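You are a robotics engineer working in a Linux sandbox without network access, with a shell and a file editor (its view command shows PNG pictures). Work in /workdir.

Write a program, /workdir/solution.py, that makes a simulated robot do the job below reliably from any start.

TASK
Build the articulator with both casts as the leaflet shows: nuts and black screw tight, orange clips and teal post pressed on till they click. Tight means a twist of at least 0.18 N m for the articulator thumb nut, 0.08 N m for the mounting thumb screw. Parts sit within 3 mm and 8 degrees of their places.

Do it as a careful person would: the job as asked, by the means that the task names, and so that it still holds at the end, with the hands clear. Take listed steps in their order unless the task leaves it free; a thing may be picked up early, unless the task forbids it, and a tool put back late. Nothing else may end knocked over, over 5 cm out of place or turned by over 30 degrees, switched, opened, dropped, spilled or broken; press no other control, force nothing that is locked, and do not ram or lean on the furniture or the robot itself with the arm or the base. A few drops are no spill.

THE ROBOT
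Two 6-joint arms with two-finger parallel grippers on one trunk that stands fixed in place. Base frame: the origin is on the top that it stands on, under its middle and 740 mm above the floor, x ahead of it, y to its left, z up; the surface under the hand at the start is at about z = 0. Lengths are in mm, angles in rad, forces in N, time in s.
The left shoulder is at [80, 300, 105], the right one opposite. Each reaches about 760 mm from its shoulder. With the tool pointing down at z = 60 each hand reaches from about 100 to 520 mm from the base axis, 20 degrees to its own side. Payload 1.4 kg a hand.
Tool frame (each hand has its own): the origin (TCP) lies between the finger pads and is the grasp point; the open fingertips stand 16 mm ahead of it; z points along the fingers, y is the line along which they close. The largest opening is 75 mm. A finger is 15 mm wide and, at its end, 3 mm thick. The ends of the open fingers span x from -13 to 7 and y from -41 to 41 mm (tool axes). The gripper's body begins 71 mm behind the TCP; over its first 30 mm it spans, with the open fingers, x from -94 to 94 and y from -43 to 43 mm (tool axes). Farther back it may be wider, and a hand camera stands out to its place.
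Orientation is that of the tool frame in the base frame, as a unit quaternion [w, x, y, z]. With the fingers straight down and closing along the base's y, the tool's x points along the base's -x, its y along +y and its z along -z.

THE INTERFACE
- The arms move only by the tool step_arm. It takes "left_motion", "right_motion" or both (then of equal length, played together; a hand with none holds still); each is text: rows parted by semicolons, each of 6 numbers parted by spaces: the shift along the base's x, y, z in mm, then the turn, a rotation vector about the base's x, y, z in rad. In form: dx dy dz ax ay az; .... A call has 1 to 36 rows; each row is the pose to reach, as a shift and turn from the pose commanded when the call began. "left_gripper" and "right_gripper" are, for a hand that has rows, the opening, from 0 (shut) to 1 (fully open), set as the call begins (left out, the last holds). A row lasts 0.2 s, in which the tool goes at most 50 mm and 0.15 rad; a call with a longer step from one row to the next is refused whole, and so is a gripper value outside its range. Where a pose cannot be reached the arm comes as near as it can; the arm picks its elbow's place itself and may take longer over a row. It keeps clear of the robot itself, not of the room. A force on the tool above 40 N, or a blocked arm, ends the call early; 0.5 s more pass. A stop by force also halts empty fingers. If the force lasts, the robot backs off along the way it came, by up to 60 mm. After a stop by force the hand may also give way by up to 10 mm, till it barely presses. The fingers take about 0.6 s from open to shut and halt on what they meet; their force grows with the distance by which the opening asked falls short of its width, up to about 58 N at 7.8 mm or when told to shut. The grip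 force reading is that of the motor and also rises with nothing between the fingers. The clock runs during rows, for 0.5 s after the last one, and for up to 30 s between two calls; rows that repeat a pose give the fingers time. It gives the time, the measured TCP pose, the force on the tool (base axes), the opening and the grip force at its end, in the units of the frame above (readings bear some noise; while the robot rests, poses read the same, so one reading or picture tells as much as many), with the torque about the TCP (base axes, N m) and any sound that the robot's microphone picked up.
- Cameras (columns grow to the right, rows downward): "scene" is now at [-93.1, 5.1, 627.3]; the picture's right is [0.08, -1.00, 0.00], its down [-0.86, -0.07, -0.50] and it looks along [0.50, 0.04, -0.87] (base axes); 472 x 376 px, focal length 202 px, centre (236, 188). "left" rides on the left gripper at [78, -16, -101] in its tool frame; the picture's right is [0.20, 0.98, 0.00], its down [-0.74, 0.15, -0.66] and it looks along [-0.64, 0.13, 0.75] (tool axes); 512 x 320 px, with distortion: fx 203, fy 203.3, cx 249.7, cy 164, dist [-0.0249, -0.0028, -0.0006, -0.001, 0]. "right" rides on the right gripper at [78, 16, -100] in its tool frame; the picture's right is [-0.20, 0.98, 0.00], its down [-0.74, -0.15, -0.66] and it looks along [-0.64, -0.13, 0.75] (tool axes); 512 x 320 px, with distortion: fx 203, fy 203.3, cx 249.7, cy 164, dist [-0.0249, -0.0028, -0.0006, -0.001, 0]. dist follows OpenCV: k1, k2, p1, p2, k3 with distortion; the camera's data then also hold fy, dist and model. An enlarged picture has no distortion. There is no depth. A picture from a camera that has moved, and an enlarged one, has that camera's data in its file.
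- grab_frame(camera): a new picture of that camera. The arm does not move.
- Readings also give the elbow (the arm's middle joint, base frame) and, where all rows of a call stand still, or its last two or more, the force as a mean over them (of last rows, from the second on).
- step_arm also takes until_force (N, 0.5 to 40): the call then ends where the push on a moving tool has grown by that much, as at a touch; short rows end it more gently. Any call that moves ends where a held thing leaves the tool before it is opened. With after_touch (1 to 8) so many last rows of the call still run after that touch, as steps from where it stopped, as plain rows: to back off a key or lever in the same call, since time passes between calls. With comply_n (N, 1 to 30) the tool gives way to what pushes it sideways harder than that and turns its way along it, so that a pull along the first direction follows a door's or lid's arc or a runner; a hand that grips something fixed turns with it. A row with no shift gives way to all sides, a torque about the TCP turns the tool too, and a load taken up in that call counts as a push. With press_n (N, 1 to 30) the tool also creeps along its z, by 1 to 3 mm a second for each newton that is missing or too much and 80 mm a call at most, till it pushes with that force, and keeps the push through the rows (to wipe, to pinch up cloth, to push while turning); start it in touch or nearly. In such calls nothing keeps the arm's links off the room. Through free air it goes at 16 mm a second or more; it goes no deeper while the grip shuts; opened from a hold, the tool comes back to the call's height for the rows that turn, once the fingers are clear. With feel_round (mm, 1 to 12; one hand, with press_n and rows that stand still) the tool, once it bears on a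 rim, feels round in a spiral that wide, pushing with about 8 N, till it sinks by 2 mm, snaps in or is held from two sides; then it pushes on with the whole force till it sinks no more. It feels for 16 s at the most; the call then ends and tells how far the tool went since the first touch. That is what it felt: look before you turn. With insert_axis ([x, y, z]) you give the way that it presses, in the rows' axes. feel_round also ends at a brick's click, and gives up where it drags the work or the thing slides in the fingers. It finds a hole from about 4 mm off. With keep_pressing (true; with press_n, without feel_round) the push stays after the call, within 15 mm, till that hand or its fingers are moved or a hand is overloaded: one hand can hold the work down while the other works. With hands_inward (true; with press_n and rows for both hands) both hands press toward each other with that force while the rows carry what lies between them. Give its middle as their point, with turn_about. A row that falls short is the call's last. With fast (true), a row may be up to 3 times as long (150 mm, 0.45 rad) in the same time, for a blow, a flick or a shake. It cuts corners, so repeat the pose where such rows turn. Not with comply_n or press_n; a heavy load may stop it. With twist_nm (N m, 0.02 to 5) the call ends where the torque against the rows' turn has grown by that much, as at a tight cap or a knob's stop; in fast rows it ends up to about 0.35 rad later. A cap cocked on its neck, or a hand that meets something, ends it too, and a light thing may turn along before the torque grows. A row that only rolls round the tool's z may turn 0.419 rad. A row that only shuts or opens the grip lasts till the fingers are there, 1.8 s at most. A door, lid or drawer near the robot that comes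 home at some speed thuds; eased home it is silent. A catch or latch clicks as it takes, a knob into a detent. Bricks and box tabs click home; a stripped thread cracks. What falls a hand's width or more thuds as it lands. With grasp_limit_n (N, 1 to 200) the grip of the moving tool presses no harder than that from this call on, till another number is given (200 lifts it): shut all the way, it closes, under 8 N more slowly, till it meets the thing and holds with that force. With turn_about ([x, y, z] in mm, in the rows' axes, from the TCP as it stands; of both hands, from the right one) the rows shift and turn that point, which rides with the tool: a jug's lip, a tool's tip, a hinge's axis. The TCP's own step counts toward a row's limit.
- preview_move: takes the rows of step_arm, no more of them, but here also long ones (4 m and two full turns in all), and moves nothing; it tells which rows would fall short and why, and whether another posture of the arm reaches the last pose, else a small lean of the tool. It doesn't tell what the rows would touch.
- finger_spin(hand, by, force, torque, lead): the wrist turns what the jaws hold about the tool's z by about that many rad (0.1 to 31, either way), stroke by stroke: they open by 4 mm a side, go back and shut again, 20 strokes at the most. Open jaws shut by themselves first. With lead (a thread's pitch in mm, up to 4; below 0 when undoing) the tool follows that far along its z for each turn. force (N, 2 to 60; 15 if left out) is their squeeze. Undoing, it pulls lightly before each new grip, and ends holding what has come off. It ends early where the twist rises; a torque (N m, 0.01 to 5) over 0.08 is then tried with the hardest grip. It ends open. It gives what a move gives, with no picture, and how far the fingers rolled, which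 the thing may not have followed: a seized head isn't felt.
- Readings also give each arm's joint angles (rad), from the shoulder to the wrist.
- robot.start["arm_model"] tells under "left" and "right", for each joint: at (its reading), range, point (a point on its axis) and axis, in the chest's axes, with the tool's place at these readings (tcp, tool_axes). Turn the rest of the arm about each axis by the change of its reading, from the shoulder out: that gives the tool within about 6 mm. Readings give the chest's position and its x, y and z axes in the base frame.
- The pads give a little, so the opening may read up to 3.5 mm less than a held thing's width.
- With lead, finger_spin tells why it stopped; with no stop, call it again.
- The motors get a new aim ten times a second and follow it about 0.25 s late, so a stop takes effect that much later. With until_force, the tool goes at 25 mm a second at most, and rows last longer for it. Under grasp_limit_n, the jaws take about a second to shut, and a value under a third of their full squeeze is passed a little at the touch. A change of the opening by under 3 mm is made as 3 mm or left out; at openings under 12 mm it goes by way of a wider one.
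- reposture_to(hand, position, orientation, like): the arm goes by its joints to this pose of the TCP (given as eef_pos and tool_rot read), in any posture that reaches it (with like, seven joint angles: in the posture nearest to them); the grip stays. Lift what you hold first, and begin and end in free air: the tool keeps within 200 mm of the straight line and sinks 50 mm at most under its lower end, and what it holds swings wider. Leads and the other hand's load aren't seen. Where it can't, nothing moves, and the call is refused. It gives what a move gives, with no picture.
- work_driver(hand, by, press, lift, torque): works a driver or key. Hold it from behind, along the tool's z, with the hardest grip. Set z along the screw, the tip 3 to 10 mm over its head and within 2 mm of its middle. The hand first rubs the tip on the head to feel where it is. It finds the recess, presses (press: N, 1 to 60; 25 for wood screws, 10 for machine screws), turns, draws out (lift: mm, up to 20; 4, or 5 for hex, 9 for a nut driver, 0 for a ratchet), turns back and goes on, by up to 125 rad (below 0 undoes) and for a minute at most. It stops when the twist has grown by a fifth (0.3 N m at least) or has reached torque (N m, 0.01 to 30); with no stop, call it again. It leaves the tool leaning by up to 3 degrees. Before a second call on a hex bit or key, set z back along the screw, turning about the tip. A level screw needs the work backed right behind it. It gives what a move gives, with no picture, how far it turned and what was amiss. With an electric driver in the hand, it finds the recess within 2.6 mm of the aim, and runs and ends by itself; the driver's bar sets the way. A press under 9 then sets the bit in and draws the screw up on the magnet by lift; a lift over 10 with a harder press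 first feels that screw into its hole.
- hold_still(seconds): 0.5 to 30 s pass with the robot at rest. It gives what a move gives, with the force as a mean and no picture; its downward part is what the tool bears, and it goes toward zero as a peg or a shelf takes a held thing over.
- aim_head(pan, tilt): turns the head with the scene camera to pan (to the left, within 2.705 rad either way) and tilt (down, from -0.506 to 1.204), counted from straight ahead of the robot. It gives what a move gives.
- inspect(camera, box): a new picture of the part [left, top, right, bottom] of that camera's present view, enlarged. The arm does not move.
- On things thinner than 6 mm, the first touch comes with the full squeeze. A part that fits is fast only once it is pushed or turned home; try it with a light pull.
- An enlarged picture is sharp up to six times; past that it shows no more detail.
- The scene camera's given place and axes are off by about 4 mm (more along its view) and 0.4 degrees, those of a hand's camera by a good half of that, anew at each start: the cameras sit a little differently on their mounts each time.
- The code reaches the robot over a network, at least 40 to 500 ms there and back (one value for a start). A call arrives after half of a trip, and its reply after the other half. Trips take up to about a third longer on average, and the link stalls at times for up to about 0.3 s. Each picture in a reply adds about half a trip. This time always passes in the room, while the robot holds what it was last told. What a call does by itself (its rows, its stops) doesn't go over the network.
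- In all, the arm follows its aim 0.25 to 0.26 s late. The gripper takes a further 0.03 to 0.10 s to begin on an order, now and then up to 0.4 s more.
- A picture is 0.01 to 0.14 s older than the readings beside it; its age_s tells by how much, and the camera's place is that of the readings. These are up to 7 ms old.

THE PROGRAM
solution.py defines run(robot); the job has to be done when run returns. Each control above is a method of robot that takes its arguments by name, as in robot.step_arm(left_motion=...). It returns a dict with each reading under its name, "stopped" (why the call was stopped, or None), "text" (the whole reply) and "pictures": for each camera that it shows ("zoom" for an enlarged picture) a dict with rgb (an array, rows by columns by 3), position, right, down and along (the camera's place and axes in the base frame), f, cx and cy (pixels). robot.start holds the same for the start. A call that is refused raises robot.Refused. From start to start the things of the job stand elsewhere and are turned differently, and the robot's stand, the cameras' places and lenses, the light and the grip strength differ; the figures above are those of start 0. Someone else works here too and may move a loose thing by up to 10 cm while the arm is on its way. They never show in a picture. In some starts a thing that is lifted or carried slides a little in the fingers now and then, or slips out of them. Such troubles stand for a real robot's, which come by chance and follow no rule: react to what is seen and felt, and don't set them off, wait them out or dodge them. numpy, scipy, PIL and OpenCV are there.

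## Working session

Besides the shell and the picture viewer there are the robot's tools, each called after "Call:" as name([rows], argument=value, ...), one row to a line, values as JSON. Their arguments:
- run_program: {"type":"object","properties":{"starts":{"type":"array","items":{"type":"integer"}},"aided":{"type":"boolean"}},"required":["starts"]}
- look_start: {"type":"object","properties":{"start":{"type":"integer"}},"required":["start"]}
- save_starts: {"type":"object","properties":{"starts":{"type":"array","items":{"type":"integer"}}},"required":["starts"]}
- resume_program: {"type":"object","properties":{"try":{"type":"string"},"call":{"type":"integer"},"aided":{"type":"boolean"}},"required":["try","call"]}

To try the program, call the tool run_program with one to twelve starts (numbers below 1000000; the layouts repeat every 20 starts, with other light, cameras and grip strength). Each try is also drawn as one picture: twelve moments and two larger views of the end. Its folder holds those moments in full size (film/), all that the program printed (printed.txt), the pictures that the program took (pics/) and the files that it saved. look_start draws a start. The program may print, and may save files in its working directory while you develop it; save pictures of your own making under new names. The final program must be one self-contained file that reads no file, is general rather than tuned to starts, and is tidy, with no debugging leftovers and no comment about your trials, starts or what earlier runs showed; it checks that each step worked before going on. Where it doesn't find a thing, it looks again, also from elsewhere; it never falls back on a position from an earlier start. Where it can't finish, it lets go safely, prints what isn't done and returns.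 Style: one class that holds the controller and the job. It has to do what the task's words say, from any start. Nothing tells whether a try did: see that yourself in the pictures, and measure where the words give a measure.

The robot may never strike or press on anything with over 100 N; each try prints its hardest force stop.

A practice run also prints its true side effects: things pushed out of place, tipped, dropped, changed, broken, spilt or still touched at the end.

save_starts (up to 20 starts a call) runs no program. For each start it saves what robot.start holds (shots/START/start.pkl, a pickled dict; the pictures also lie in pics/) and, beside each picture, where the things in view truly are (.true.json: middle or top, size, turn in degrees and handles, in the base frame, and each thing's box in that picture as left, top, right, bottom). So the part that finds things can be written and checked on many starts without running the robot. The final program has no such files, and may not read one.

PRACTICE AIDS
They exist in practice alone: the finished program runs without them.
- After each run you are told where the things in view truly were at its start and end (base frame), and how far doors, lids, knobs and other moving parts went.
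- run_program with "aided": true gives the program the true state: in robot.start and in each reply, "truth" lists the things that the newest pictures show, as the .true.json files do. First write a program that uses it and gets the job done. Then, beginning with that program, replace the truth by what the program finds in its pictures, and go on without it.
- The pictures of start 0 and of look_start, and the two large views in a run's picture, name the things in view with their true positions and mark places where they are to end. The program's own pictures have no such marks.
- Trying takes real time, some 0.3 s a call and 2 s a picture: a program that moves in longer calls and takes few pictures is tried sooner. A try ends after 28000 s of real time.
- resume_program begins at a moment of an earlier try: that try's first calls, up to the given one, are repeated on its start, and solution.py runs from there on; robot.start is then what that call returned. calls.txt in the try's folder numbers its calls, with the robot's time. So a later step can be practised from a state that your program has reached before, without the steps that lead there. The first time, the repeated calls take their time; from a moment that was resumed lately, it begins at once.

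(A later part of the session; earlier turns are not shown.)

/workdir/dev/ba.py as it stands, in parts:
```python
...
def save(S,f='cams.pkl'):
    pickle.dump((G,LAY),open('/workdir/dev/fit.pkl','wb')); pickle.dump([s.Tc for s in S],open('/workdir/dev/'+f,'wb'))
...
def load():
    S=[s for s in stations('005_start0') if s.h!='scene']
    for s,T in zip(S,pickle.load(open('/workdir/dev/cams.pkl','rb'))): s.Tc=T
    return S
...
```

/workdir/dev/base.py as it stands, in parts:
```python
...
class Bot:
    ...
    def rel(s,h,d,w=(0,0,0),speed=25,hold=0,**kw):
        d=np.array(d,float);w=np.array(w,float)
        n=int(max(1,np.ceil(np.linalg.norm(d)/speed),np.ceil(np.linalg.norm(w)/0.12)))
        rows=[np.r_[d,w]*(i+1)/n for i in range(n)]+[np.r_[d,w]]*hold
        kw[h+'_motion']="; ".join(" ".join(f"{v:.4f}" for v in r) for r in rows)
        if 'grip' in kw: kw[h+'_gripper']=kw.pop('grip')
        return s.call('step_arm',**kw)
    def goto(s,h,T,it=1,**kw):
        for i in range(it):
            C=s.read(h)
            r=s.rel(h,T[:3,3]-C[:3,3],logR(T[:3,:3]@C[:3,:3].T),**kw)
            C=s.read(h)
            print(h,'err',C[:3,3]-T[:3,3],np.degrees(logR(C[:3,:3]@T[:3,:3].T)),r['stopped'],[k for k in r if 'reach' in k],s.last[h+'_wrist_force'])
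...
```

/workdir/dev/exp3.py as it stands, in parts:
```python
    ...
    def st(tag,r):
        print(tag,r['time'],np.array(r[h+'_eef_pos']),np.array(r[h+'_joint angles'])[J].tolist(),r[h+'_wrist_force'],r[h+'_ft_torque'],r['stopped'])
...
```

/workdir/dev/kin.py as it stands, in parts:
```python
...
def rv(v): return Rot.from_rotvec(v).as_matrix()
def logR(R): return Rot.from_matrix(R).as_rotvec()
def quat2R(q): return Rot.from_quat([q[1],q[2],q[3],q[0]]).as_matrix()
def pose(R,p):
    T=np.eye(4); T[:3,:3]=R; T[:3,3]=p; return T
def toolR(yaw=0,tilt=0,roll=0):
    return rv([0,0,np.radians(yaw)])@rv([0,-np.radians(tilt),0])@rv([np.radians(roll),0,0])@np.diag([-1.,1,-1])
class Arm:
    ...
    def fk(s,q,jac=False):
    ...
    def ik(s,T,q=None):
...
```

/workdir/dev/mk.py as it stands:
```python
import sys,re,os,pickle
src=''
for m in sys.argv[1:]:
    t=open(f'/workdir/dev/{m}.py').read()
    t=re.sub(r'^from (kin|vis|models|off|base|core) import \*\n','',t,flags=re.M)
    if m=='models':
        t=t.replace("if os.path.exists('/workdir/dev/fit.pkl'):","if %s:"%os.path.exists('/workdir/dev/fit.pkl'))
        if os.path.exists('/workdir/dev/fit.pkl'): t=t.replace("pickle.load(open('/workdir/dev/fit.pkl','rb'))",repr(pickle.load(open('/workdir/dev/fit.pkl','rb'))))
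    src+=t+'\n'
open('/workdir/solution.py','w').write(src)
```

View /workdir/pics/m.png

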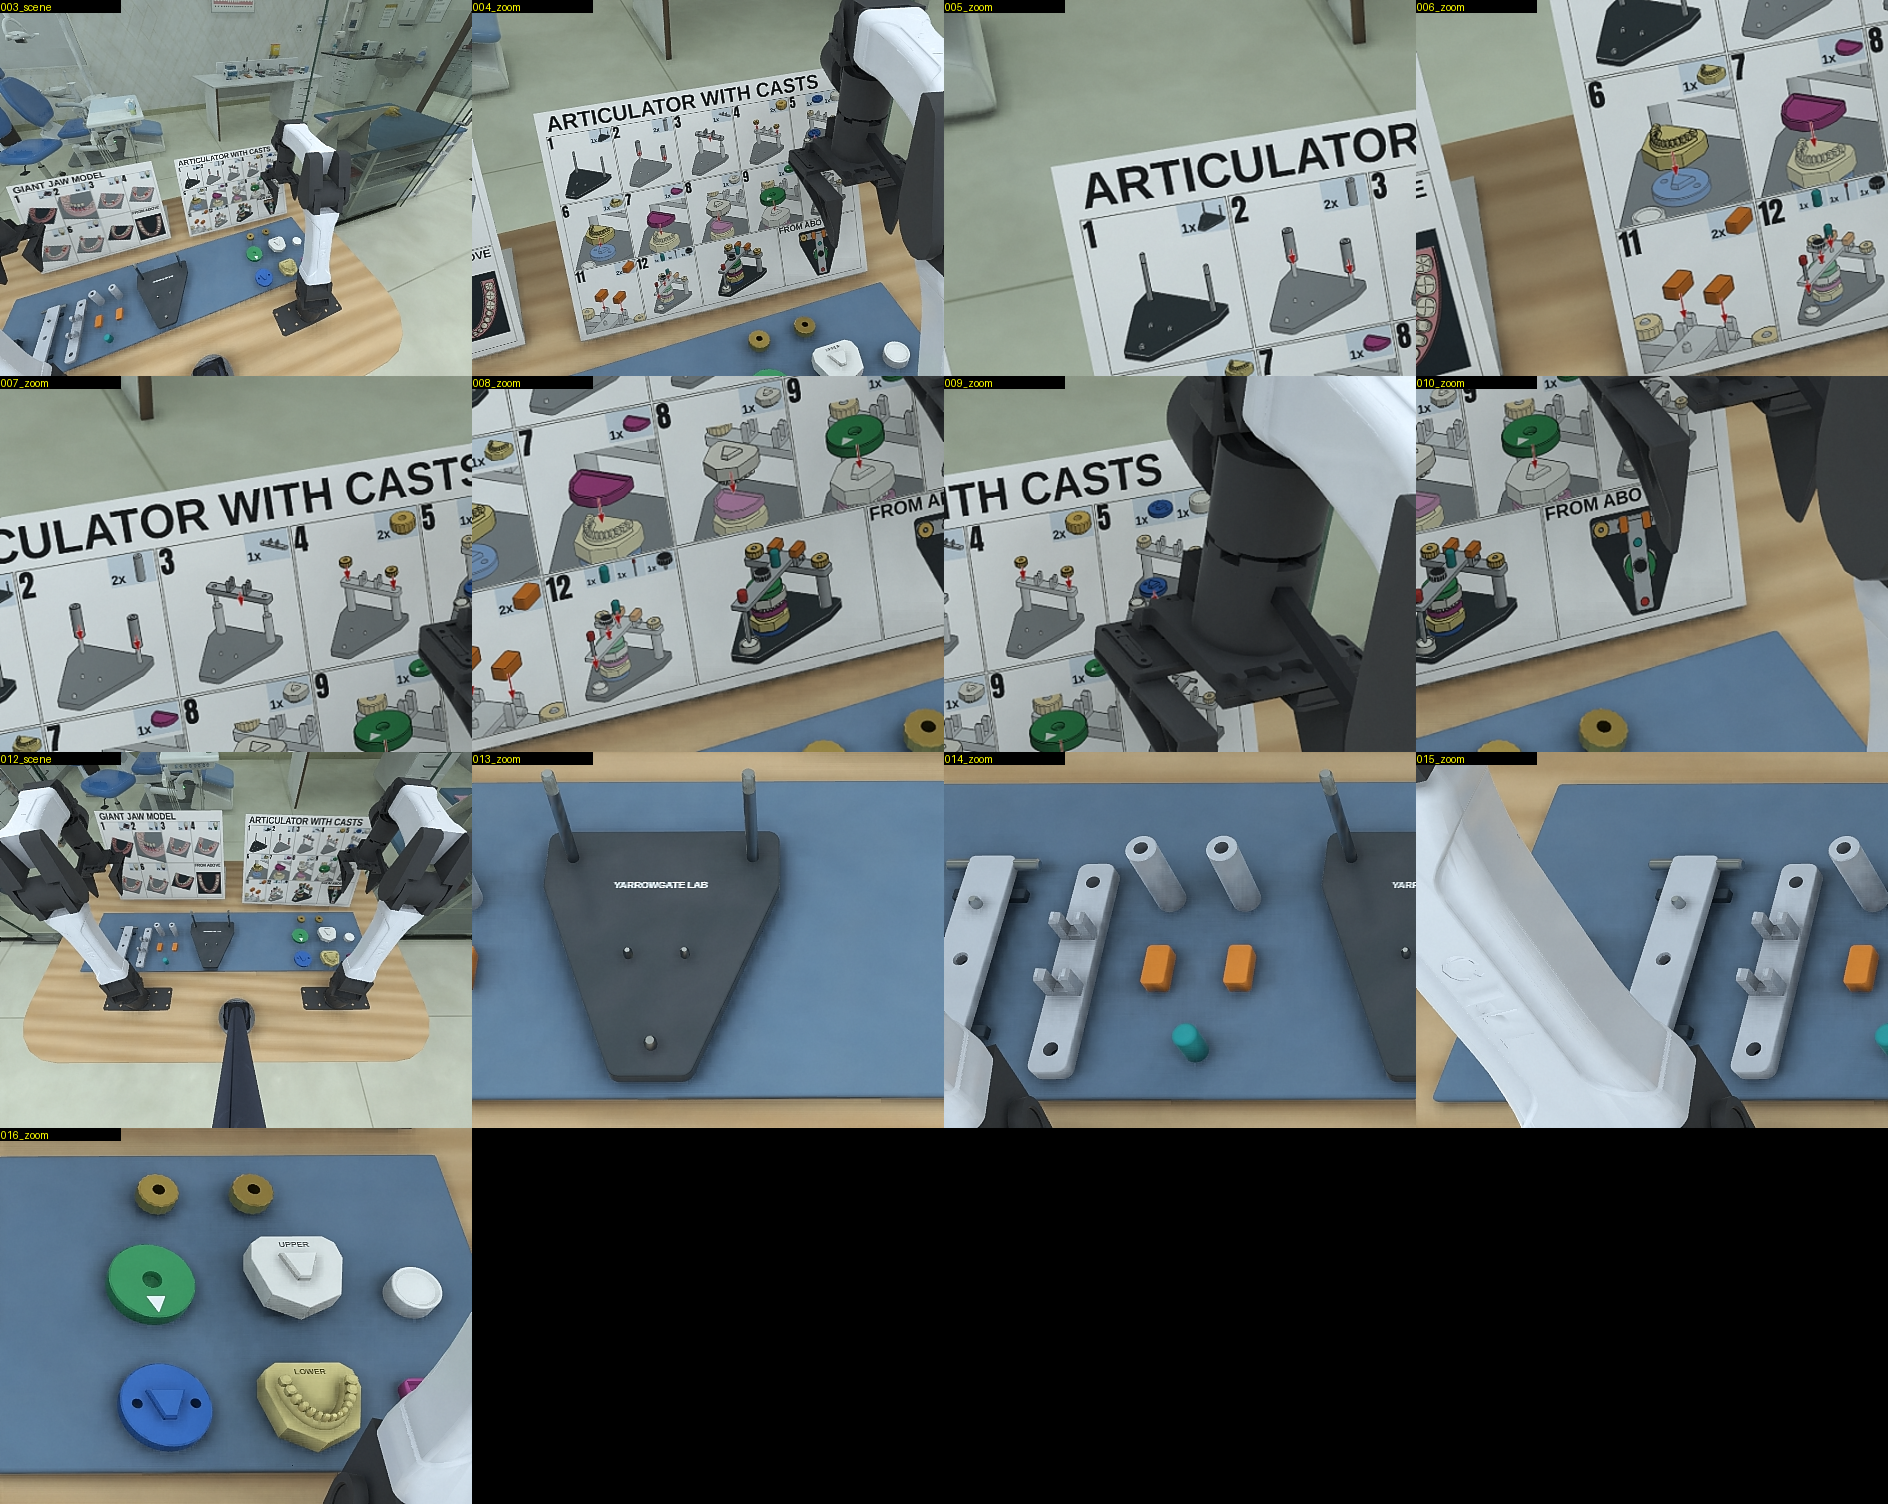

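View /workdir/pics/m2.png

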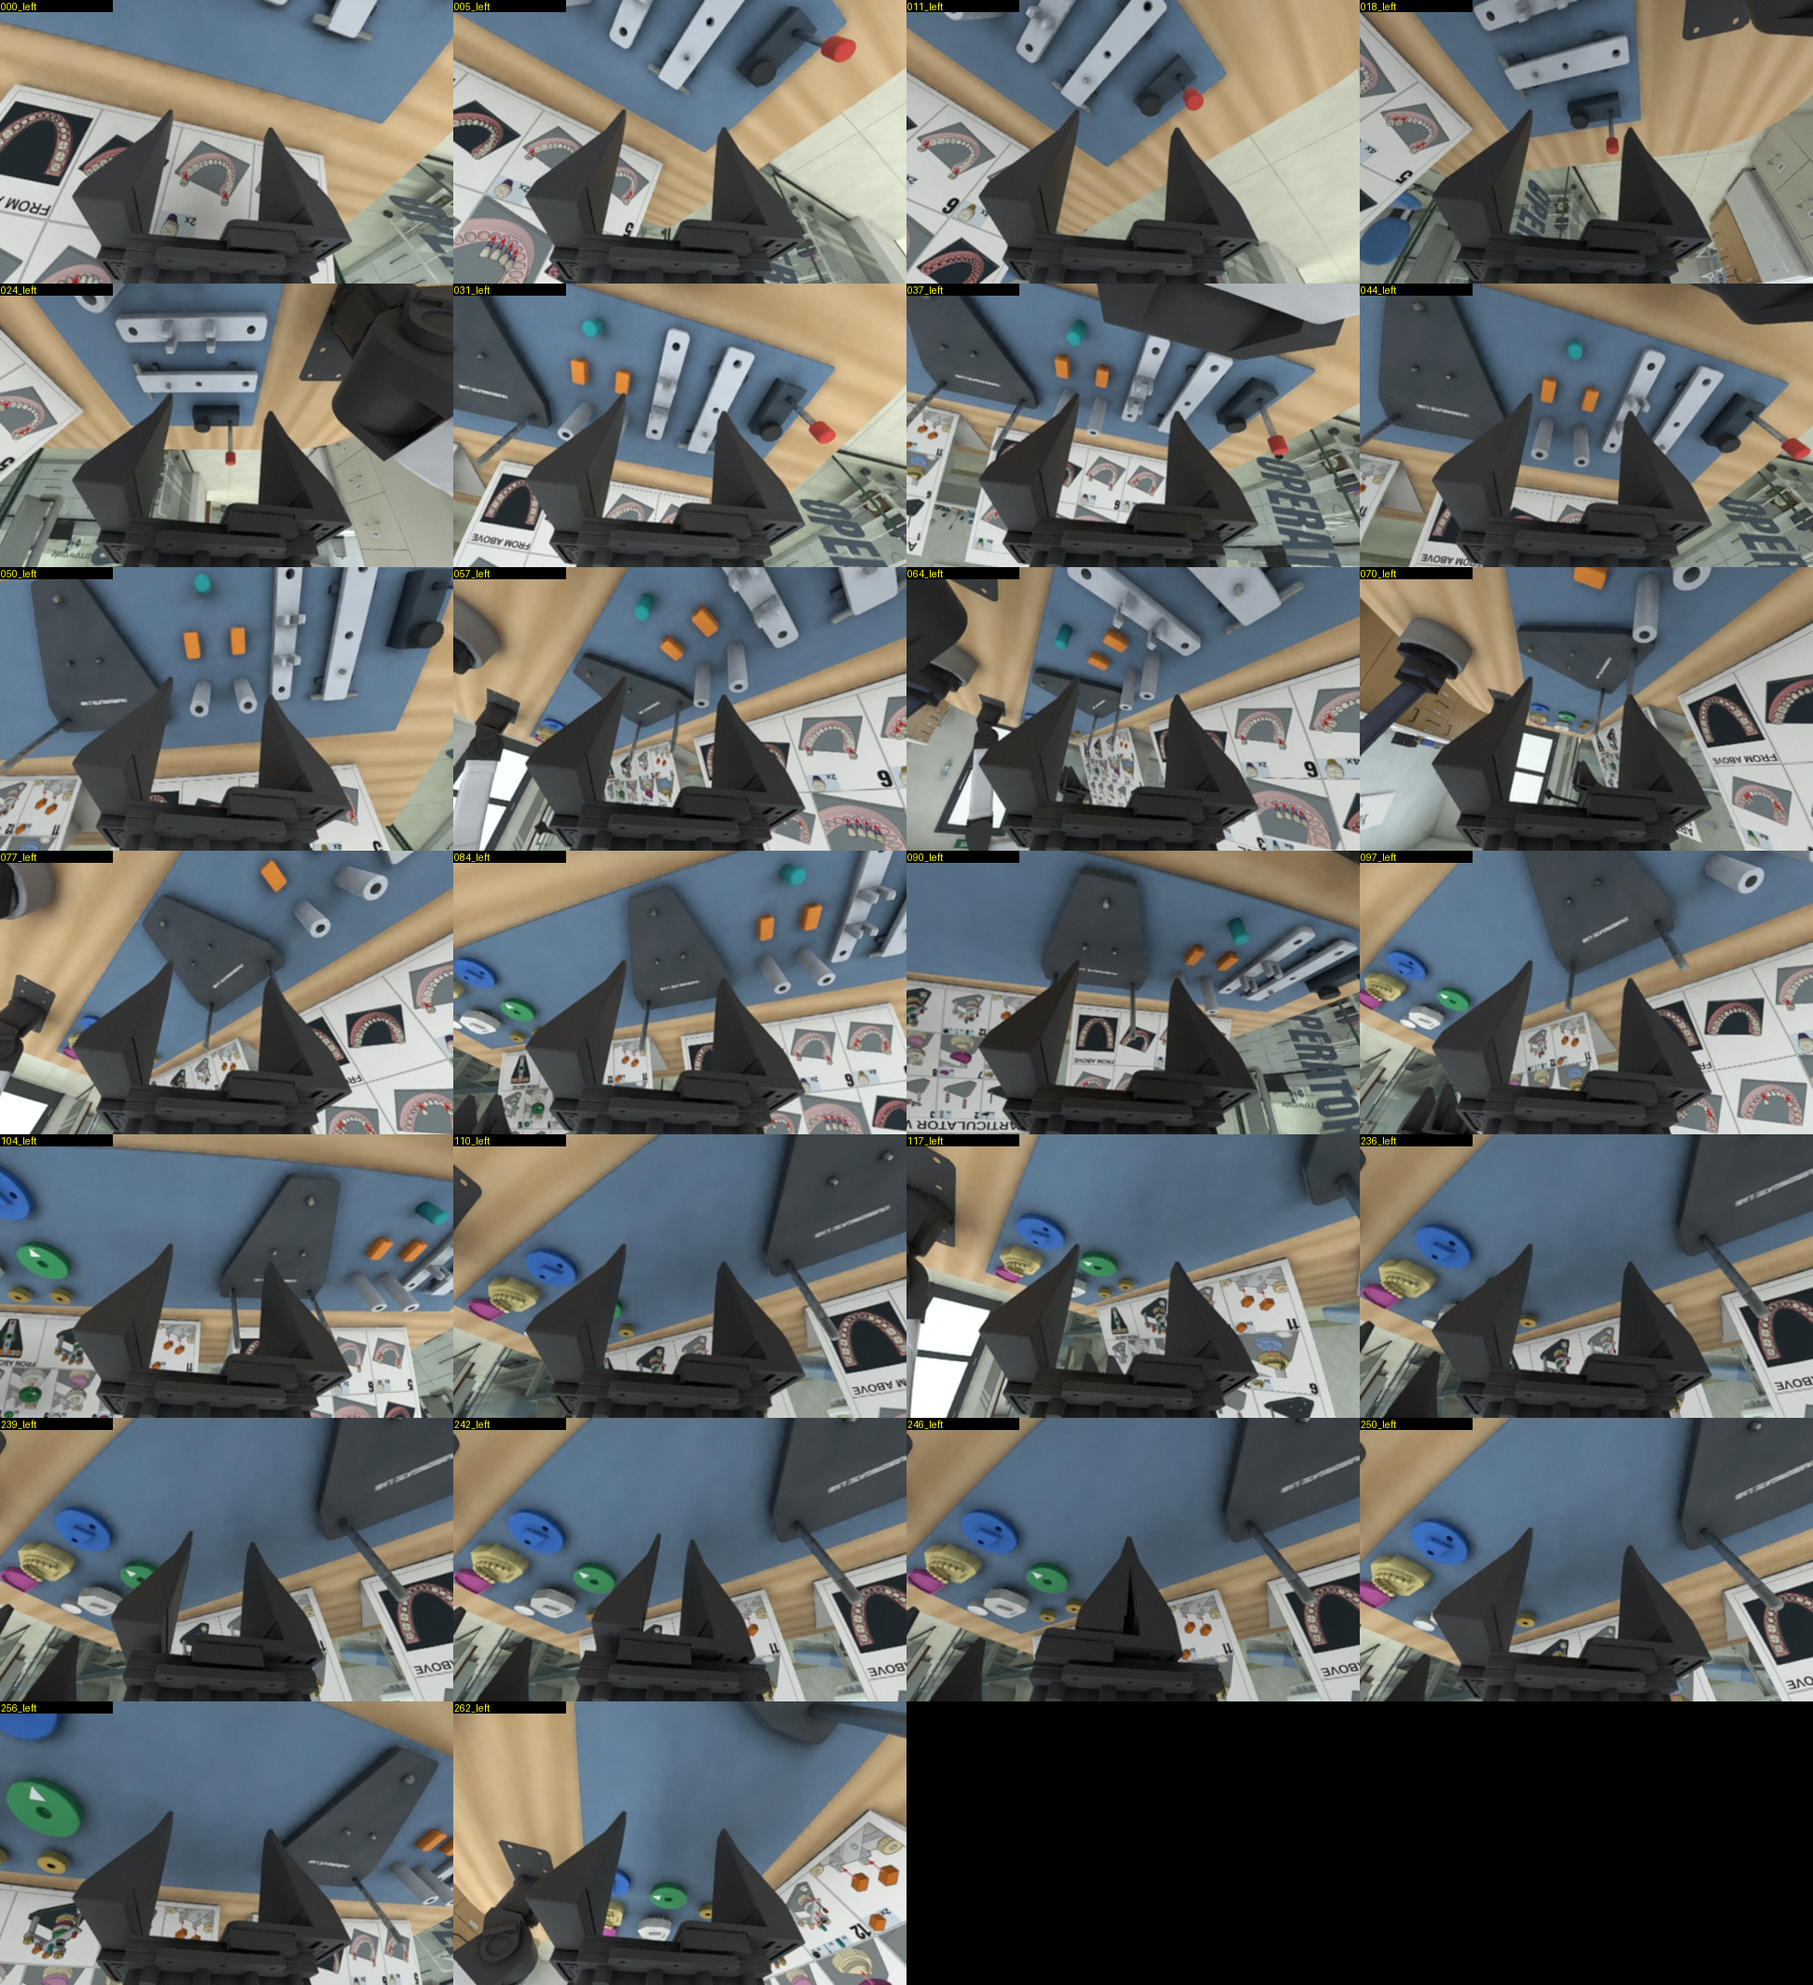

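```bash
cd /workdir/dev; cat > stiff.py <<'E'
from kin import *
import pickle,json,glob
np.set_printoptions(precision=2,suppress=True,linewidth=200)
L=pickle.load(open('../runs/006_start1/log.pkl','rb')); st=pickle.load(open('../shots/1/start.pkl','rb')); A=Arm(st,'left')
print(L[3][2]['left_joint angles'],L[3][2]['left_eef_pos'],L[3][2]['left_tool_rot'],L[3][2]['left_wrist_force'],L[3][2]['left_ft_torque'])
C=pose(quat2R(st['left_tool_rot']),st['left_eef_pos']); X=[];Y=[]
for n,kw,r,last in L:
    if n!='step_arm': continue
    if 'until_force' in kw: break
    v=np.array(kw['left_motion'].split(';')[-1].split(),float); C=pose(rv(v[3:])@C[:3,:3],C[:3,3]+v[:3])
    R=pose(quat2R(r['left_tool_rot']),r['left_eef_pos']); q=A.ik(R,np.array(r['left_joint angles'])[J])[0]; qc=A.ik(C,q)[0]; _,Jm,_,_=A.fk(q,True)
    tau=Jm[:3].T@np.array(r['left_wrist_force'])/1000+Jm[3:].T@np.array(r['left_ft_torque'])
    X.append(qc-q);Y.append(tau)
X=np.array(X);Y=np.array(Y)
for i in list(range(2,62,6))+list(range(62,len(X))): print(i,X[i]*1000,Y[i])
for j in range(6):
    for sl in(slice(2,62),slice(64,None)): print(j,np.polyfit(X[sl,j],Y[sl,j],1),np.corrcoef(X[sl,j],Y[sl,j])[0,1].round(2),end=' | ')
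    print()
for s in range(20):
    t=json.load(open(f'../shots/{s}/pics/000_scene.true.json')); t=t if isinstance(t,list) else t.get('things',t)
    print(s,[(x.get('centre'),x.get('size'),x.get('turn')) for x in t if 'leaflet' in x['name']])
print(t[0])
E
python3 stiff.py
```

```text
[0.862, -0.058, 0.0, 1.768, 1.171, 1.59, 0.072] [239.1, 91.0, 150.5] [0.12, 0.38, 0.916, -0.05] [-1.7, 0.6, -0.9] [-0.01, -0.01, -0.01]
2 [-0.53  2.11 -3.53 -4.22  0.84 -1.63] [ 0.26  0.14  0.57  0.38 -0.15  0.02]
8 [-5.24 -0.27 -0.95 -3.6  -3.09 -5.82] [ 0.03 -0.04  0.07  0.11 -0.    0.02]
14 [-1.01 -4.4   7.81 -4.44  1.04  0.53] [-0.09 -0.06 -0.36 -0.28  0.05 -0.02]
20 [-3.49  2.58 -0.33 -3.25  0.14 -3.68] [-0.15  0.07  0.22  0.14  0.06  0.01]
26 [-6.74 -4.77  2.41 -2.42 -3.72 -9.09] [ 0.28  0.3   0.02 -0.24 -0.17  0.08]
32 [-0.16  6.75 -5.74 -2.93 -0.51  1.58] [ 0.2   0.02  0.35  0.3  -0.14  0.01]
38 [-2.31 -0.87 -0.73 -3.9   0.76 -0.77] [ 0.1   0.1   0.1  -0.02 -0.02 -0.01]
44 [-4.57 -4.73 -6.64  5.67 -0.19 -5.54] [ 0.21  0.03  0.02 -0.04 -0.15  0.06]
50 [-5.03 -3.59  2.89 -3.18 -1.46 -7.68] [-0.   -0.23 -0.19  0.07  0.04 -0.02]
56 [-6.03 -5.54  6.54 -7.64 -2.33 -6.73] [ 0.05 -0.07 -0.04  0.04 -0.04  0.  ]
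62 [ -0.15  11.13 -10.48   2.27   1.17   2.65] [-0.25 -0.07  0.1   0.13  0.1  -0.05]
63 [-2.9  13.42 -5.2  -1.99 -2.85 -2.18] [-0.03 -0.25 -0.34 -0.18 -0.03  0.08]
64 [-2.4  10.94  0.12 -4.79 -2.73 -1.68] [-0.08 -0.05  0.09  0.12  0.03  0.02]
65 [-2.26  8.35  3.03 -8.18 -2.83 -2.45] [-0.17  0.11  0.25  0.16  0.05  0.01]
66 [-2.48 10.    1.94 -5.68 -2.75 -1.76] [ 0.32 -0.18 -0.28 -0.14 -0.14  0.06]
67 [-2.5  10.01 -2.16 -1.59 -2.75 -1.78] [-0.28 -0.2  -0.07  0.06  0.13 -0.03]
68 [-2.3   6.47  4.42 -4.61 -2.7  -1.59] [-0.06 -0.34 -0.39 -0.15  0.02  0.  ]
69 [-3.2   5.6   4.87 -8.68 -4.78 -5.08] [ 0.05 -0.16 -0.14 -0.03 -0.04  0.03]
70 [-2.12  8.47  2.64 -4.81 -2.66 -1.41] [ 0.15 -0.49 -0.45 -0.13 -0.06  0.05]
71 [-1.81  9.27  0.18 -3.13 -2.58 -1.11] [ 0.17 -1.17 -0.71  0.03 -0.07  0.01]
72 [ -1.66  11.25   5.01 -10.18  -2.82  -3.58] [ 0.15 -1.41 -1.15 -0.22 -0.06  0.02]
73 [ -1.66  13.34   9.65 -16.91  -2.82  -3.58] [ 0.39 -1.56 -1.3  -0.25 -0.14  0.07]
74 [ -1.66  15.6   14.47 -23.98  -2.82  -3.58] [ 0.17 -1.92 -1.54 -0.28 -0.08  0.05]
75 [ -2.14  17.57  18.88 -30.16  -2.66  -1.43] [-0.17 -2.44 -1.77 -0.17  0.11 -0.02]
76 [ -1.52  21.15  21.6  -35.05  -1.04  -0.95] [ 0.17 -2.22 -1.39  0.02 -0.07 -0.01]
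77 [ -1.85  23.25  26.26 -41.85  -1.12  -1.27] [ 0.45 -2.92 -1.96 -0.08 -0.14  0.04]
78 [ -2.62  26.22  31.68 -50.31  -1.32  -2.02] [ 0.29 -3.4  -2.32 -0.11 -0.1  -0.  ]
79 [ -2.62  28.72  36.17 -57.3   -1.32  -2.02] [-0.06 -3.61 -2.4  -0.09  0.04 -0.01]
80 [ -2.84  26.37  31.45 -50.25  -1.37  -2.24] [ 0.26 -3.78 -2.41 -0.01 -0.12  0.04]
81 [ -2.84  24.02  27.15 -43.6   -1.37  -2.24] [-0.03 -3.02 -2.01 -0.09  0.02 -0.03]
82 [ -2.62  21.58  23.01 -36.99  -1.32  -2.02] [ 0.   -2.61 -1.63  0.02  0.01  0.03]
83 [ -2.62  19.23  18.32 -29.95  -1.32  -2.02] [ 0.34 -2.2  -1.44 -0.04 -0.14  0.08]
84 [-2.53 -3.05 -6.61  1.46 -0.34 -1.7 ] [-0.01  0.1   0.13  0.07  0.    0.  ]
0 [-5.17  0.  ] -0.09 | 0 [122.3    0.38] 0.28 | 
1 [18.02  0.07] 0.4 | 1 [-150.34    0.66] -0.94 | 
2 [-53.93   0.11] -0.63 | 2 [-65.43  -0.24] -0.94 | 
3 [10.18  0.06] 0.13 | 3 [ 1.08 -0.04] 0.17 | 
4 [10.25 -0.01] 0.17 | 4 [-10.54  -0.06] -0.13 | 
5 [-4.38 -0.01] -0.49 | 5 [-10.07  -0.  ] -0.32 | 
0 [([519.0, -239.0, 133.0], [420.0, 193.0, 265.0], None)]
1 [([551.0, 255.0, 133.0], [420.0, 193.0, 265.0], None), ([546.0, -225.0, 133.0], [420.0, 193.0, 265.0], None)]
2 [([551.0, 255.0, 133.0], [420.0, 193.0, 265.0], None)]
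3 [([551.0, 255.0, 133.0], [420.0, 193.0, 265.0], None)]
4 [([530.0, -228.0, 133.0], [420.0, 193.0, 265.0], None)]
5 [([518.0, -258.0, 133.0], [420.0, 193.0, 265.0], None), ([551.0, 255.0, 133.0], [420.0, 193.0, 265.0], None)]
6 [([551.0, 255.0, 133.0], [420.0, 193.0, 265.0], None)]
7 [([551.0, 255.0, 133.0], [420.0, 193.0, 265.0], None), ([553.0, -202.0, 133.0], [420.0, 193.0, 265.0], None)]
8 [([526.0, -231.0, 133.0], [420.0, 193.0, 265.0], None)]
9 [([551.0, 255.0, 133.0], [420.0, 193.0, 265.0], None)]
10 [([551.0, 255.0, 133.0], [420.0, 193.0, 265.0], None)]
11 [([551.0, 255.0, 133.0], [420.0, 193.0, 265.0], None)]
12 [([539.0, -244.0, 133.0], [420.0, 193.0, 265.0], None)]
13 [([551.0, 255.0, 133.0], [420.0, 193.0, 265.0], None), ([545.0, -216.0, 133.0], [420.0, 193.0, 265.0], None)]
14 [([551.0, 255.0, 133.0], [420.0, 193.0, 265.0], None)]
15 [([551.0, 255.0, 133.0], [420.0, 193.0, 265.0], None)]
16 [([543.0, -234.0, 133.0], [420.0, 193.0, 265.0], None), ([551.0, 255.0, 133.0], [420.0, 193.0, 265.0], None)]
17 [([516.0, -268.0, 133.0], [420.0, 193.0, 265.0], None)]
18 [([514.0, -208.0, 133.0], [420.0, 193.0, 265.0], None), ([551.0, 255.0, 133.0], [420.0, 193.0, 265.0], None)]
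19 [([551.0, 255.0, 133.0], [420.0, 193.0, 265.0], None)]
{'name': 'column sleeve', 'centre': [286.0, 215.0, 39.0], 'size': [19.0, 19.0, 62.0], 'yaw': -90.0, 'tilt': 0, 'foot_top_z': [8.0, 70.0], 'box': [173, 153, 183, 170]}
```

```bash
cd /workdir/dev; cat > exp4.py <<'E'
def run(robot):
    b=Bot(robot); h='left'
    b.goto(h,pose(toolR(-30,10),[300,220,160]),1,hold=2)
    b.goto(h,pose(toolR(-45,15),[240,90,150]),1,hold=2)
    b.goto(h,pose(toolR(-45,15),[200,-60,120]),1,hold=2)
    for tilt in (0,25):
        b.goto(h,pose(toolR(-60,tilt),[200,-70,60]),2,hold=2,grip=0)
        b.rel(h,[0,0,-20],hold=3)
        for i in range(12):
            r=b.rel(h,[0,0,-4],hold=4,speed=2)
            print(tilt,np.array(r[h+'_eef_pos']),np.array(r[h+'_joint angles'])[J],r[h+'_wrist_force'],r[h+'_ft_torque'],r['stopped'])
            if r[h+'_wrist_force'][2]>12: break
        for ax in range(6):
            for s in(1,-2,1):
                v=np.eye(6)[ax]*s*(4 if ax<3 else .04)
                r=b.rel(h,v[:3],v[3:],hold=6)
                print(ax,s,np.array(r[h+'_eef_pos']),np.array(r[h+'_joint angles'])[J],r[h+'_wrist_force'],r[h+'_ft_torque'],r['stopped'])
        b.rel(h,[0,0,70],hold=2)
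    b.save()
E
cd ..; python3 dev/mk.py kin base exp4
```

```text
(no output)
```

Call:
run_program(starts=[1])

```text
start 1: the program ran to its end; ended at 124 s after 67 calls; force stops 0; side effects: none; picture: runs/007_start1/film.png
truly, at the start (base frame, mm): column sleeve middle [286.0, 215.0, 39.0], turned -90.0 degrees; column sleeve middle [286.0, 265.0, 39.0], turned -90.0 degrees; hinge bridge middle [233.0, 315.0, 26.0], turned 0.0 degrees; pin table middle [266.0, -395.0, 14.0], turned -90.0 degrees; lower mounting plate middle [186.0, -220.0, 16.0], turned -90.0 degrees; lower study cast middle [184.0, -310.0, 22.0], turned -90.0 degrees; upper study cast middle [270.0, -315.0, 25.0], turned -90.0 degrees; upper mounting plate middle [274.0, -225.0, 14.0], turned -90.0 degrees; upper arm middle [236.0, 385.0, 23.0], turned -90.0 degrees; incisal pin middle [191.0, 460.0, 56.0], turned -90.0 degrees; articulator thumb nut middle [344.0, -240.0, 16.0], turned -90.0 degrees; hinge clip middle [231.0, 210.0, 15.0], turned -90.0 degrees; articulator thumb nut middle [344.0, -305.0, 16.0], turned -90.0 degrees; hinge clip middle [231.0, 262.0, 15.0], turned -90.0 degrees; jaw leaflet middle [551.0, 255.0, 133.0], turned -90.0 degrees; articulator leaflet middle [546.0, -225.0, 133.0], turned -82.0 degrees
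truly, at the end (base frame, mm): column sleeve middle [286.0, 215.0, 39.0], turned -90.0 degrees; column sleeve middle [286.0, 265.0, 39.0], turned -90.0 degrees; hinge bridge middle [233.0, 315.0, 26.0], turned 0.0 degrees; pin table middle [266.0, -395.0, 14.0], turned -90.0 degrees; lower mounting plate middle [186.0, -220.0, 16.0], turned -90.0 degrees; lower study cast middle [184.0, -310.0, 22.0], turned -90.0 degrees; upper study cast middle [270.0, -315.0, 25.0], turned -90.0 degrees; upper mounting plate middle [274.0, -225.0, 14.0], turned -90.0 degrees; upper arm middle [236.0, 385.0, 23.0], turned -90.0 degrees; articulator thumb nut middle [344.0, -240.0, 16.0], turned -90.0 degrees; hinge clip middle [231.0, 210.0, 15.0], turned -90.0 degrees; articulator thumb nut middle [344.0, -305.0, 16.0], turned -90.0 degrees; hinge clip middle [231.0, 262.0, 15.0], turned -90.0 degrees; articulator board middle [266.0, 30.0, 15.0], turned -90.0 degrees; articulator leaflet middle [546.0, -225.0, 133.0], turned -82.0 degrees; articulator base middle [243.0, 85.0, 61.0], turned -90.0 degrees
6] [-0.1, 0.7, 0.0] [0.03, 0.01, -0.02] None
25 [199.9 -70.1  29.4] [1.22 0.3  1.89 0.52 1.65 0.16] [0.1, -0.2, -0.3] [0.0, -0.01, 0.01] None
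25 [200.6 -70.9  26.2] [1.22 0.31 1.89 0.51 1.65 0.16] [0.4, 0.9, 1.7] [0.03, 0.0, -0.01] None
25 [200.2 -71.   26. ] [1.23 0.3  1.89 0.5  1.65 0.16] [0.2, 0.9, 4.0] [0.03, 0.0, -0.01] None
25 [200.8 -70.7  25.8] [1.22 0.3  1.9  0.5  1.65 0.16] [-0.4, 0.8, 6.7] [0.08, 0.02, 0.01] None
25 [200.9 -71.   25.7] [1.22 0.3  1.9  0.5  1.65 0.16] [-1.3, 2.7, 10.2] [0.11, 0.03, 0.02] None
25 [200.5 -71.1  25.5] [1.22 0.3  1.91 0.48 1.65 0.16] [-0.8, 2.8, 11.0] [0.06, 0.03, 0.03] None
25 [200.7 -71.1  25.3] [1.22 0.3  1.91 0.48 1.65 0.16] [-0.6, 3.9, 13.6] [0.11, 0.04, 0.05] None
0 1 [201.3 -70.6  24.9] [1.22 0.3  1.91 0.48 1.64 0.15] [-2.9, 4.9, 12.0] [0.13, 0.04, 0.0] None
0 -2 [199.  -71.4  25.3] [1.23 0.29 1.92 0.47 1.66 0.16] [-1.3, 4.1, 12.0] [0.11, 0.05, -0.03] None
0 1 [200.6 -71.   24.9] [1.23 0.29 1.92 0.47 1.65 0.16] [-2.6, 5.0, 12.2] [0.06, 0.01, -0.02] None
1 1 [201.  -70.6  24.9] [1.22 0.29 1.93 0.46 1.65 0.16] [-1.6, 3.3, 12.2] [0.1, 0.02, 0.05] None
1 -2 [200.  -71.3  25.1] [1.23 0.3  1.91 0.48 1.65 0.16] [-2.2, 6.5, 12.3] [0.03, 0.01, -0.01] None
1 1 [200.5 -71.2  25.2] [1.23 0.3  1.91 0.48 1.65 0.16] [-1.4, 3.6, 12.7] [0.08, 0.03, -0.01] None
2 1 [200.4 -71.2  25.3] [1.23 0.3  1.91 0.48 1.65 0.16] [-0.7, 3.5, 10.0] [0.09, 0.04, 0.02] None
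2 -2 [200.3 -71.3  25.1] [1.23 0.3  1.91 0.48 1.65 0.16] [-3.6, 4.7, 14.8] [0.07, 0.06, 0.03] None
2 1 [200.2 -71.4  25.2] [1.23 0.3  1.91 0.48 1.65 0.16] [-0.9, 4.4, 11.7] [0.08, 0.05, -0.01] None
3 1 [200.5 -71.6  25.3] [1.23 0.32 1.88 0.52 1.66 0.16] [-1.7, 4.9, 10.2] [0.03, 0.04, -0.01] None
3 -2 [200.6 -70.6  25.1] [1.22 0.27 1.96 0.41 1.64 0.16] [-1.7, 4.2, 13.0] [0.13, 0.0, 0.05] None
3 1 [200.5 -70.9  24.9] [1.23 0.29 1.93 0.46 1.65 0.16] [-1.1, 5.6, 11.9] [0.01, 0.0, -0.02] None
4 1 [201.3 -71.   25.1] [1.21 0.3  1.91 0.48 1.62 0.16] [-2.9, 4.7, 11.5] [0.07, -0.05, 0.02] None
4 -2 [200.  -71.2  25.2] [1.24 0.28 1.93 0.45 1.68 0.16] [-1.2, 3.8, 12.1] [0.08, 0.06, -0.02] None
4 1 [200.7 -71.1  25.1] [1.23 0.29 1.93 0.46 1.66 0.16] [-3.2, 5.0, 11.1] [0.05, -0.03, -0.02] None
5 1 [200.6 -71.3  25.1] [1.23 0.29 1.92 0.47 1.67 0.19] [-2.4, 4.6, 11.8] [0.07, -0.01, -0.04] None
5 -2 [200.8 -71.6  25.1] [1.22 0.29 1.92 0.47 1.64 0.12] [-1.5, 4.4, 11.0] [0.06, -0.01, 0.02] None
5 1 [200.3 -71.6  25.1] [1.23 0.29 1.92 0.47 1.65 0.15] [-1.8, 4.6, 11.2] [0.05, 0.02, -0.01] None
```

```bash
cd /workdir/dev; head -14 ../runs/007_start1/printed.txt | tail -9; cat > stiff.py <<'E'
from kin import *
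import pickle,json,glob
np.set_printoptions(precision=2,suppress=True,linewidth=200)
L=pickle.load(open('../runs/007_start1/log.pkl','rb')); st=pickle.load(open('../shots/1/start.pkl','rb')); A=Arm(st,'left')
C=pose(quat2R(st['left_tool_rot']),st['left_eef_pos']); X=[];Y=[];F=[];D=[]
for n,kw,r,last in L:
    v=np.array(kw['left_motion'].split(';')[-1].split(),float); C=pose(rv(v[3:])@C[:3,:3],C[:3,3]+v[:3])
    R=pose(quat2R(r['left_tool_rot']),r['left_eef_pos']); q=A.ik(R,np.array(r['left_joint angles'])[J])[0]; qc=A.ik(C,q)[0]; _,Jm,_,_=A.fk(q,True)
    tau=Jm[:3].T@np.array(r['left_wrist_force'])/1000+Jm[3:].T@np.array(r['left_ft_torque'])
    X.append(qc-q);Y.append(tau);F.append(r['left_wrist_force']); D.append(np.r_[R[:3,3]-C[:3,3],np.degrees(logR(R[:3,:3]@C[:3,:3].T))])
X=np.array(X);Y=np.array(Y)
for i in list(range(3,34,2))+list(range(36,48,2)): print(i,X[i]*1000,Y[i],F[i],D[i])
for j in range(6): print(j,np.polyfit(X[4:,j],Y[4:,j],1),np.corrcoef(X[4:,j],Y[4:,j])[0,1].round(2))
E
python3 stiff.py
```

```text
0 [200.6 -70.6  37.9] [1.19 0.7  1.23 1.22 1.57 0.15] [-0.2, 0.2, 0.7] [0.02, -0.03, 0.01] None
0 [200.7 -70.9  35.5] [1.19 0.7  1.23 1.21 1.57 0.15] [0.4, -0.7, 0.7] [0.02, -0.03, -0.01] None
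0 [200.  -70.3  30.3] [1.19 0.7  1.25 1.19 1.57 0.15] [1.0, -0.4, 0.7] [0.02, 0.0, 0.01] None
0 [200.7 -70.4  27. ] [1.19 0.7  1.26 1.18 1.57 0.15] [0.3, -0.7, 2.1] [0.01, -0.01, 0.0] None
0 [200.5 -70.5  26.9] [1.19 0.7  1.27 1.17 1.57 0.15] [0.1, -1.9, 4.1] [0.05, 0.0, -0.01] None
0 [200.7 -70.5  26.7] [1.19 0.7  1.27 1.17 1.57 0.15] [0.5, -2.0, 5.4] [0.06, 0.02, 0.0] None
0 [200.6 -70.4  26.5] [1.19 0.69 1.28 1.16 1.57 0.15] [-0.1, -2.2, 6.7] [0.1, -0.03, 0.01] None
0 [200.5 -70.6  26.4] [1.19 0.7  1.28 1.16 1.57 0.15] [0.7, -1.8, 6.9] [0.08, 0.02, 0.02] None
0 [200.4 -70.5  26.2] [1.19 0.69 1.29 1.15 1.57 0.15] [0.2, -2.1, 10.6] [0.09, 0.03, 0.02] None
3 [ -3.38  11.52 -14.51  10.85  -5.25  -4.74] [ 0.1   0.03 -0.01 -0.03 -0.03  0.01] [-0.2, -0.2, -0.1] [-0.8   0.2   0.8  -0.31 -0.45  0.08]
5 [-3.81  6.57  0.43 -0.01 -9.56 -6.96] [ 0.   -0.25 -0.18  0.   -0.04 -0.01] [0.1, -0.2, 0.7] [ 0.   -0.6   2.5  -0.17 -0.66  0.18]
7 [-4.11  7.59  5.9  -6.5  -9.56 -7.26] [-0.04 -0.31 -0.35 -0.15  0.05 -0.01] [0.4, -0.7, 0.7] [-0.1  -0.7   4.3  -0.17 -0.66  0.18]
9 [-3.69  9.75  0.29 -3.04 -9.56 -6.84] [-0.01 -0.84 -0.64 -0.09  0.    0.  ] [0.3, -0.7, 2.1] [-0.1  -0.2   3.8  -0.17 -0.66  0.18]
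11 [ -3.65  18.46  17.04 -25.69  -9.24  -6.79] [ 0.1  -2.13 -1.62 -0.2  -0.07  0.02] [0.5, -2.0, 5.4] [-0.1  -0.3  11.5  -0.33 -0.7   0.18]
13 [ -2.75  31.03  27.74 -43.67  -5.77  -6.89] [-0.03 -2.67 -1.89 -0.09 -0.04  0.03] [0.7, -1.8, 6.9] [-0.3  -0.4  19.2  -0.68 -0.63  0.24]
15 [ -3.7   44.08  37.27 -61.87  -6.68  -5.11] [ 0.03 -4.82 -3.22  0.02 -0.1   0.03] [0.8, -2.4, 12.6] [-0.5  -0.3  26.8  -0.89 -0.77  0.08]
17 [  3.13  51.07  27.   -48.04   0.17   4.39] [-0.45 -4.07 -2.42  0.32  0.05 -0.03] [1.3, -0.3, 10.9] [ 1.7  -0.5  26.7  -1.61 -0.62 -0.07]
19 [ -3.35  50.43  30.6  -42.52   1.35  -6.59] [ 0.07 -4.21 -2.57  0.25 -0.11 -0.  ] [0.2, -0.9, 11.2] [-0.4  -3.9  26.9  -2.07 -0.75  0.19]
21 [ -2.07  44.1   37.15 -61.19   0.52  -3.52] [ 0.27 -4.3  -2.66  0.24 -0.19  0.02] [-0.1, -1.5, 11.4] [-0.9  -0.6  26.8  -1.08 -0.4   0.08]
23 [ -2.58  50.13  42.57 -71.4    2.11  -1.31] [-0.13 -4.77 -2.8   0.42 -0.04  0.01] [0.6, -0.7, 12.8] [-1.3  -0.6  30.6  -1.18 -0.34 -0.07]
25 [  1.13  53.15  22.04 -44.79  13.43   1.86] [ 0.34 -3.75 -1.66  0.83 -0.21  0.  ] [-1.3, 1.2, 10.2] [-1.4  -1.1  26.7  -1.9   0.08 -0.02]
27 [ -1.68  58.44  14.68 -40.59   3.47  -0.47] [ 0.06 -3.44 -1.35  0.98 -0.08 -0.03] [-0.9, 2.1, 9.8] [-1.2  -0.4  26.7  -1.8  -0.51 -0.07]
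29 [  2.44  41.99  41.15 -66.6   16.07   2.97] [ 0.24 -3.79 -2.09  0.47 -0.17 -0.01] [-0.5, -0.2, 10.3] [-1.5  -0.5  27.   -1.21  0.52 -0.04]
31 [ -2.52  48.76  29.32 -53.78  -0.85   6.5 ] [ 0.09 -3.71 -1.94  0.58 -0.06 -0.06] [-0.2, 0.3, 10.2] [-0.5  -0.3  26.6  -1.27 -0.57 -0.52]
33 [ -0.54  50.23  27.91 -53.21   6.93   9.61] [-0.02 -4.17 -2.55  0.26 -0.07 -0.02] [0.5, -1.0, 11.1] [-0.9  -0.3  26.9  -1.48 -0.17 -0.58]
36 [ 1.03 -8.59  4.55 -4.32 -0.13  0.39] [-0.   -0.19 -0.42 -0.26  0.   -0.01] [0.4, -0.9, 0.4] [ 0.4   0.2  -2.1   0.46  0.15  0.04]
38 [ -0.68   3.58   8.66 -10.54  -1.07   0.33] [-0.06 -0.16 -0.21 -0.09  0.04 -0.03] [0.3, -0.2, 0.4] [ 0.1  -0.5   3.3  -0.07 -0.09 -0.03]
40 [-0.62  6.21  4.81 -9.15 -1.46 -1.3 ] [-0.04  0.08  0.26  0.19  0.02 -0.03] [-0.1, 0.7, 0.0] [-0.1   0.1   3.2  -0.09 -0.08  0.07]
42 [  0.78   3.65  13.42 -16.63   0.37  -0.37] [-0.26 -0.56 -0.24  0.09  0.13 -0.05] [0.4, 0.9, 1.7] [ 0.5  -0.7   4.3  -0.03  0.02  0.05]
44 [  1.14  21.11  20.79 -34.26  -0.56  -1.29] [ 0.03 -2.37 -1.62 -0.14  0.03 -0.  ] [-0.4, 0.8, 6.7] [ 0.7  -0.5  11.9  -0.42 -0.15  0.15]
46 [ -0.42  38.24  29.18 -52.44  -1.74  -1.25] [-0.13 -3.85 -2.26  0.02  0.11 -0.01] [-0.8, 2.8, 11.0] [ 0.4  -0.9  19.6  -0.79 -0.35  0.08]
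0 [-27.51  -0.04] -0.3
1 [-77.92  -0.14] -0.94
2 [-66.89  -0.17] -0.91
3 [-7.28 -0.03] -0.56
4 [-3.43 -0.01] -0.19
5 [-4.43 -0.02] -0.54
```

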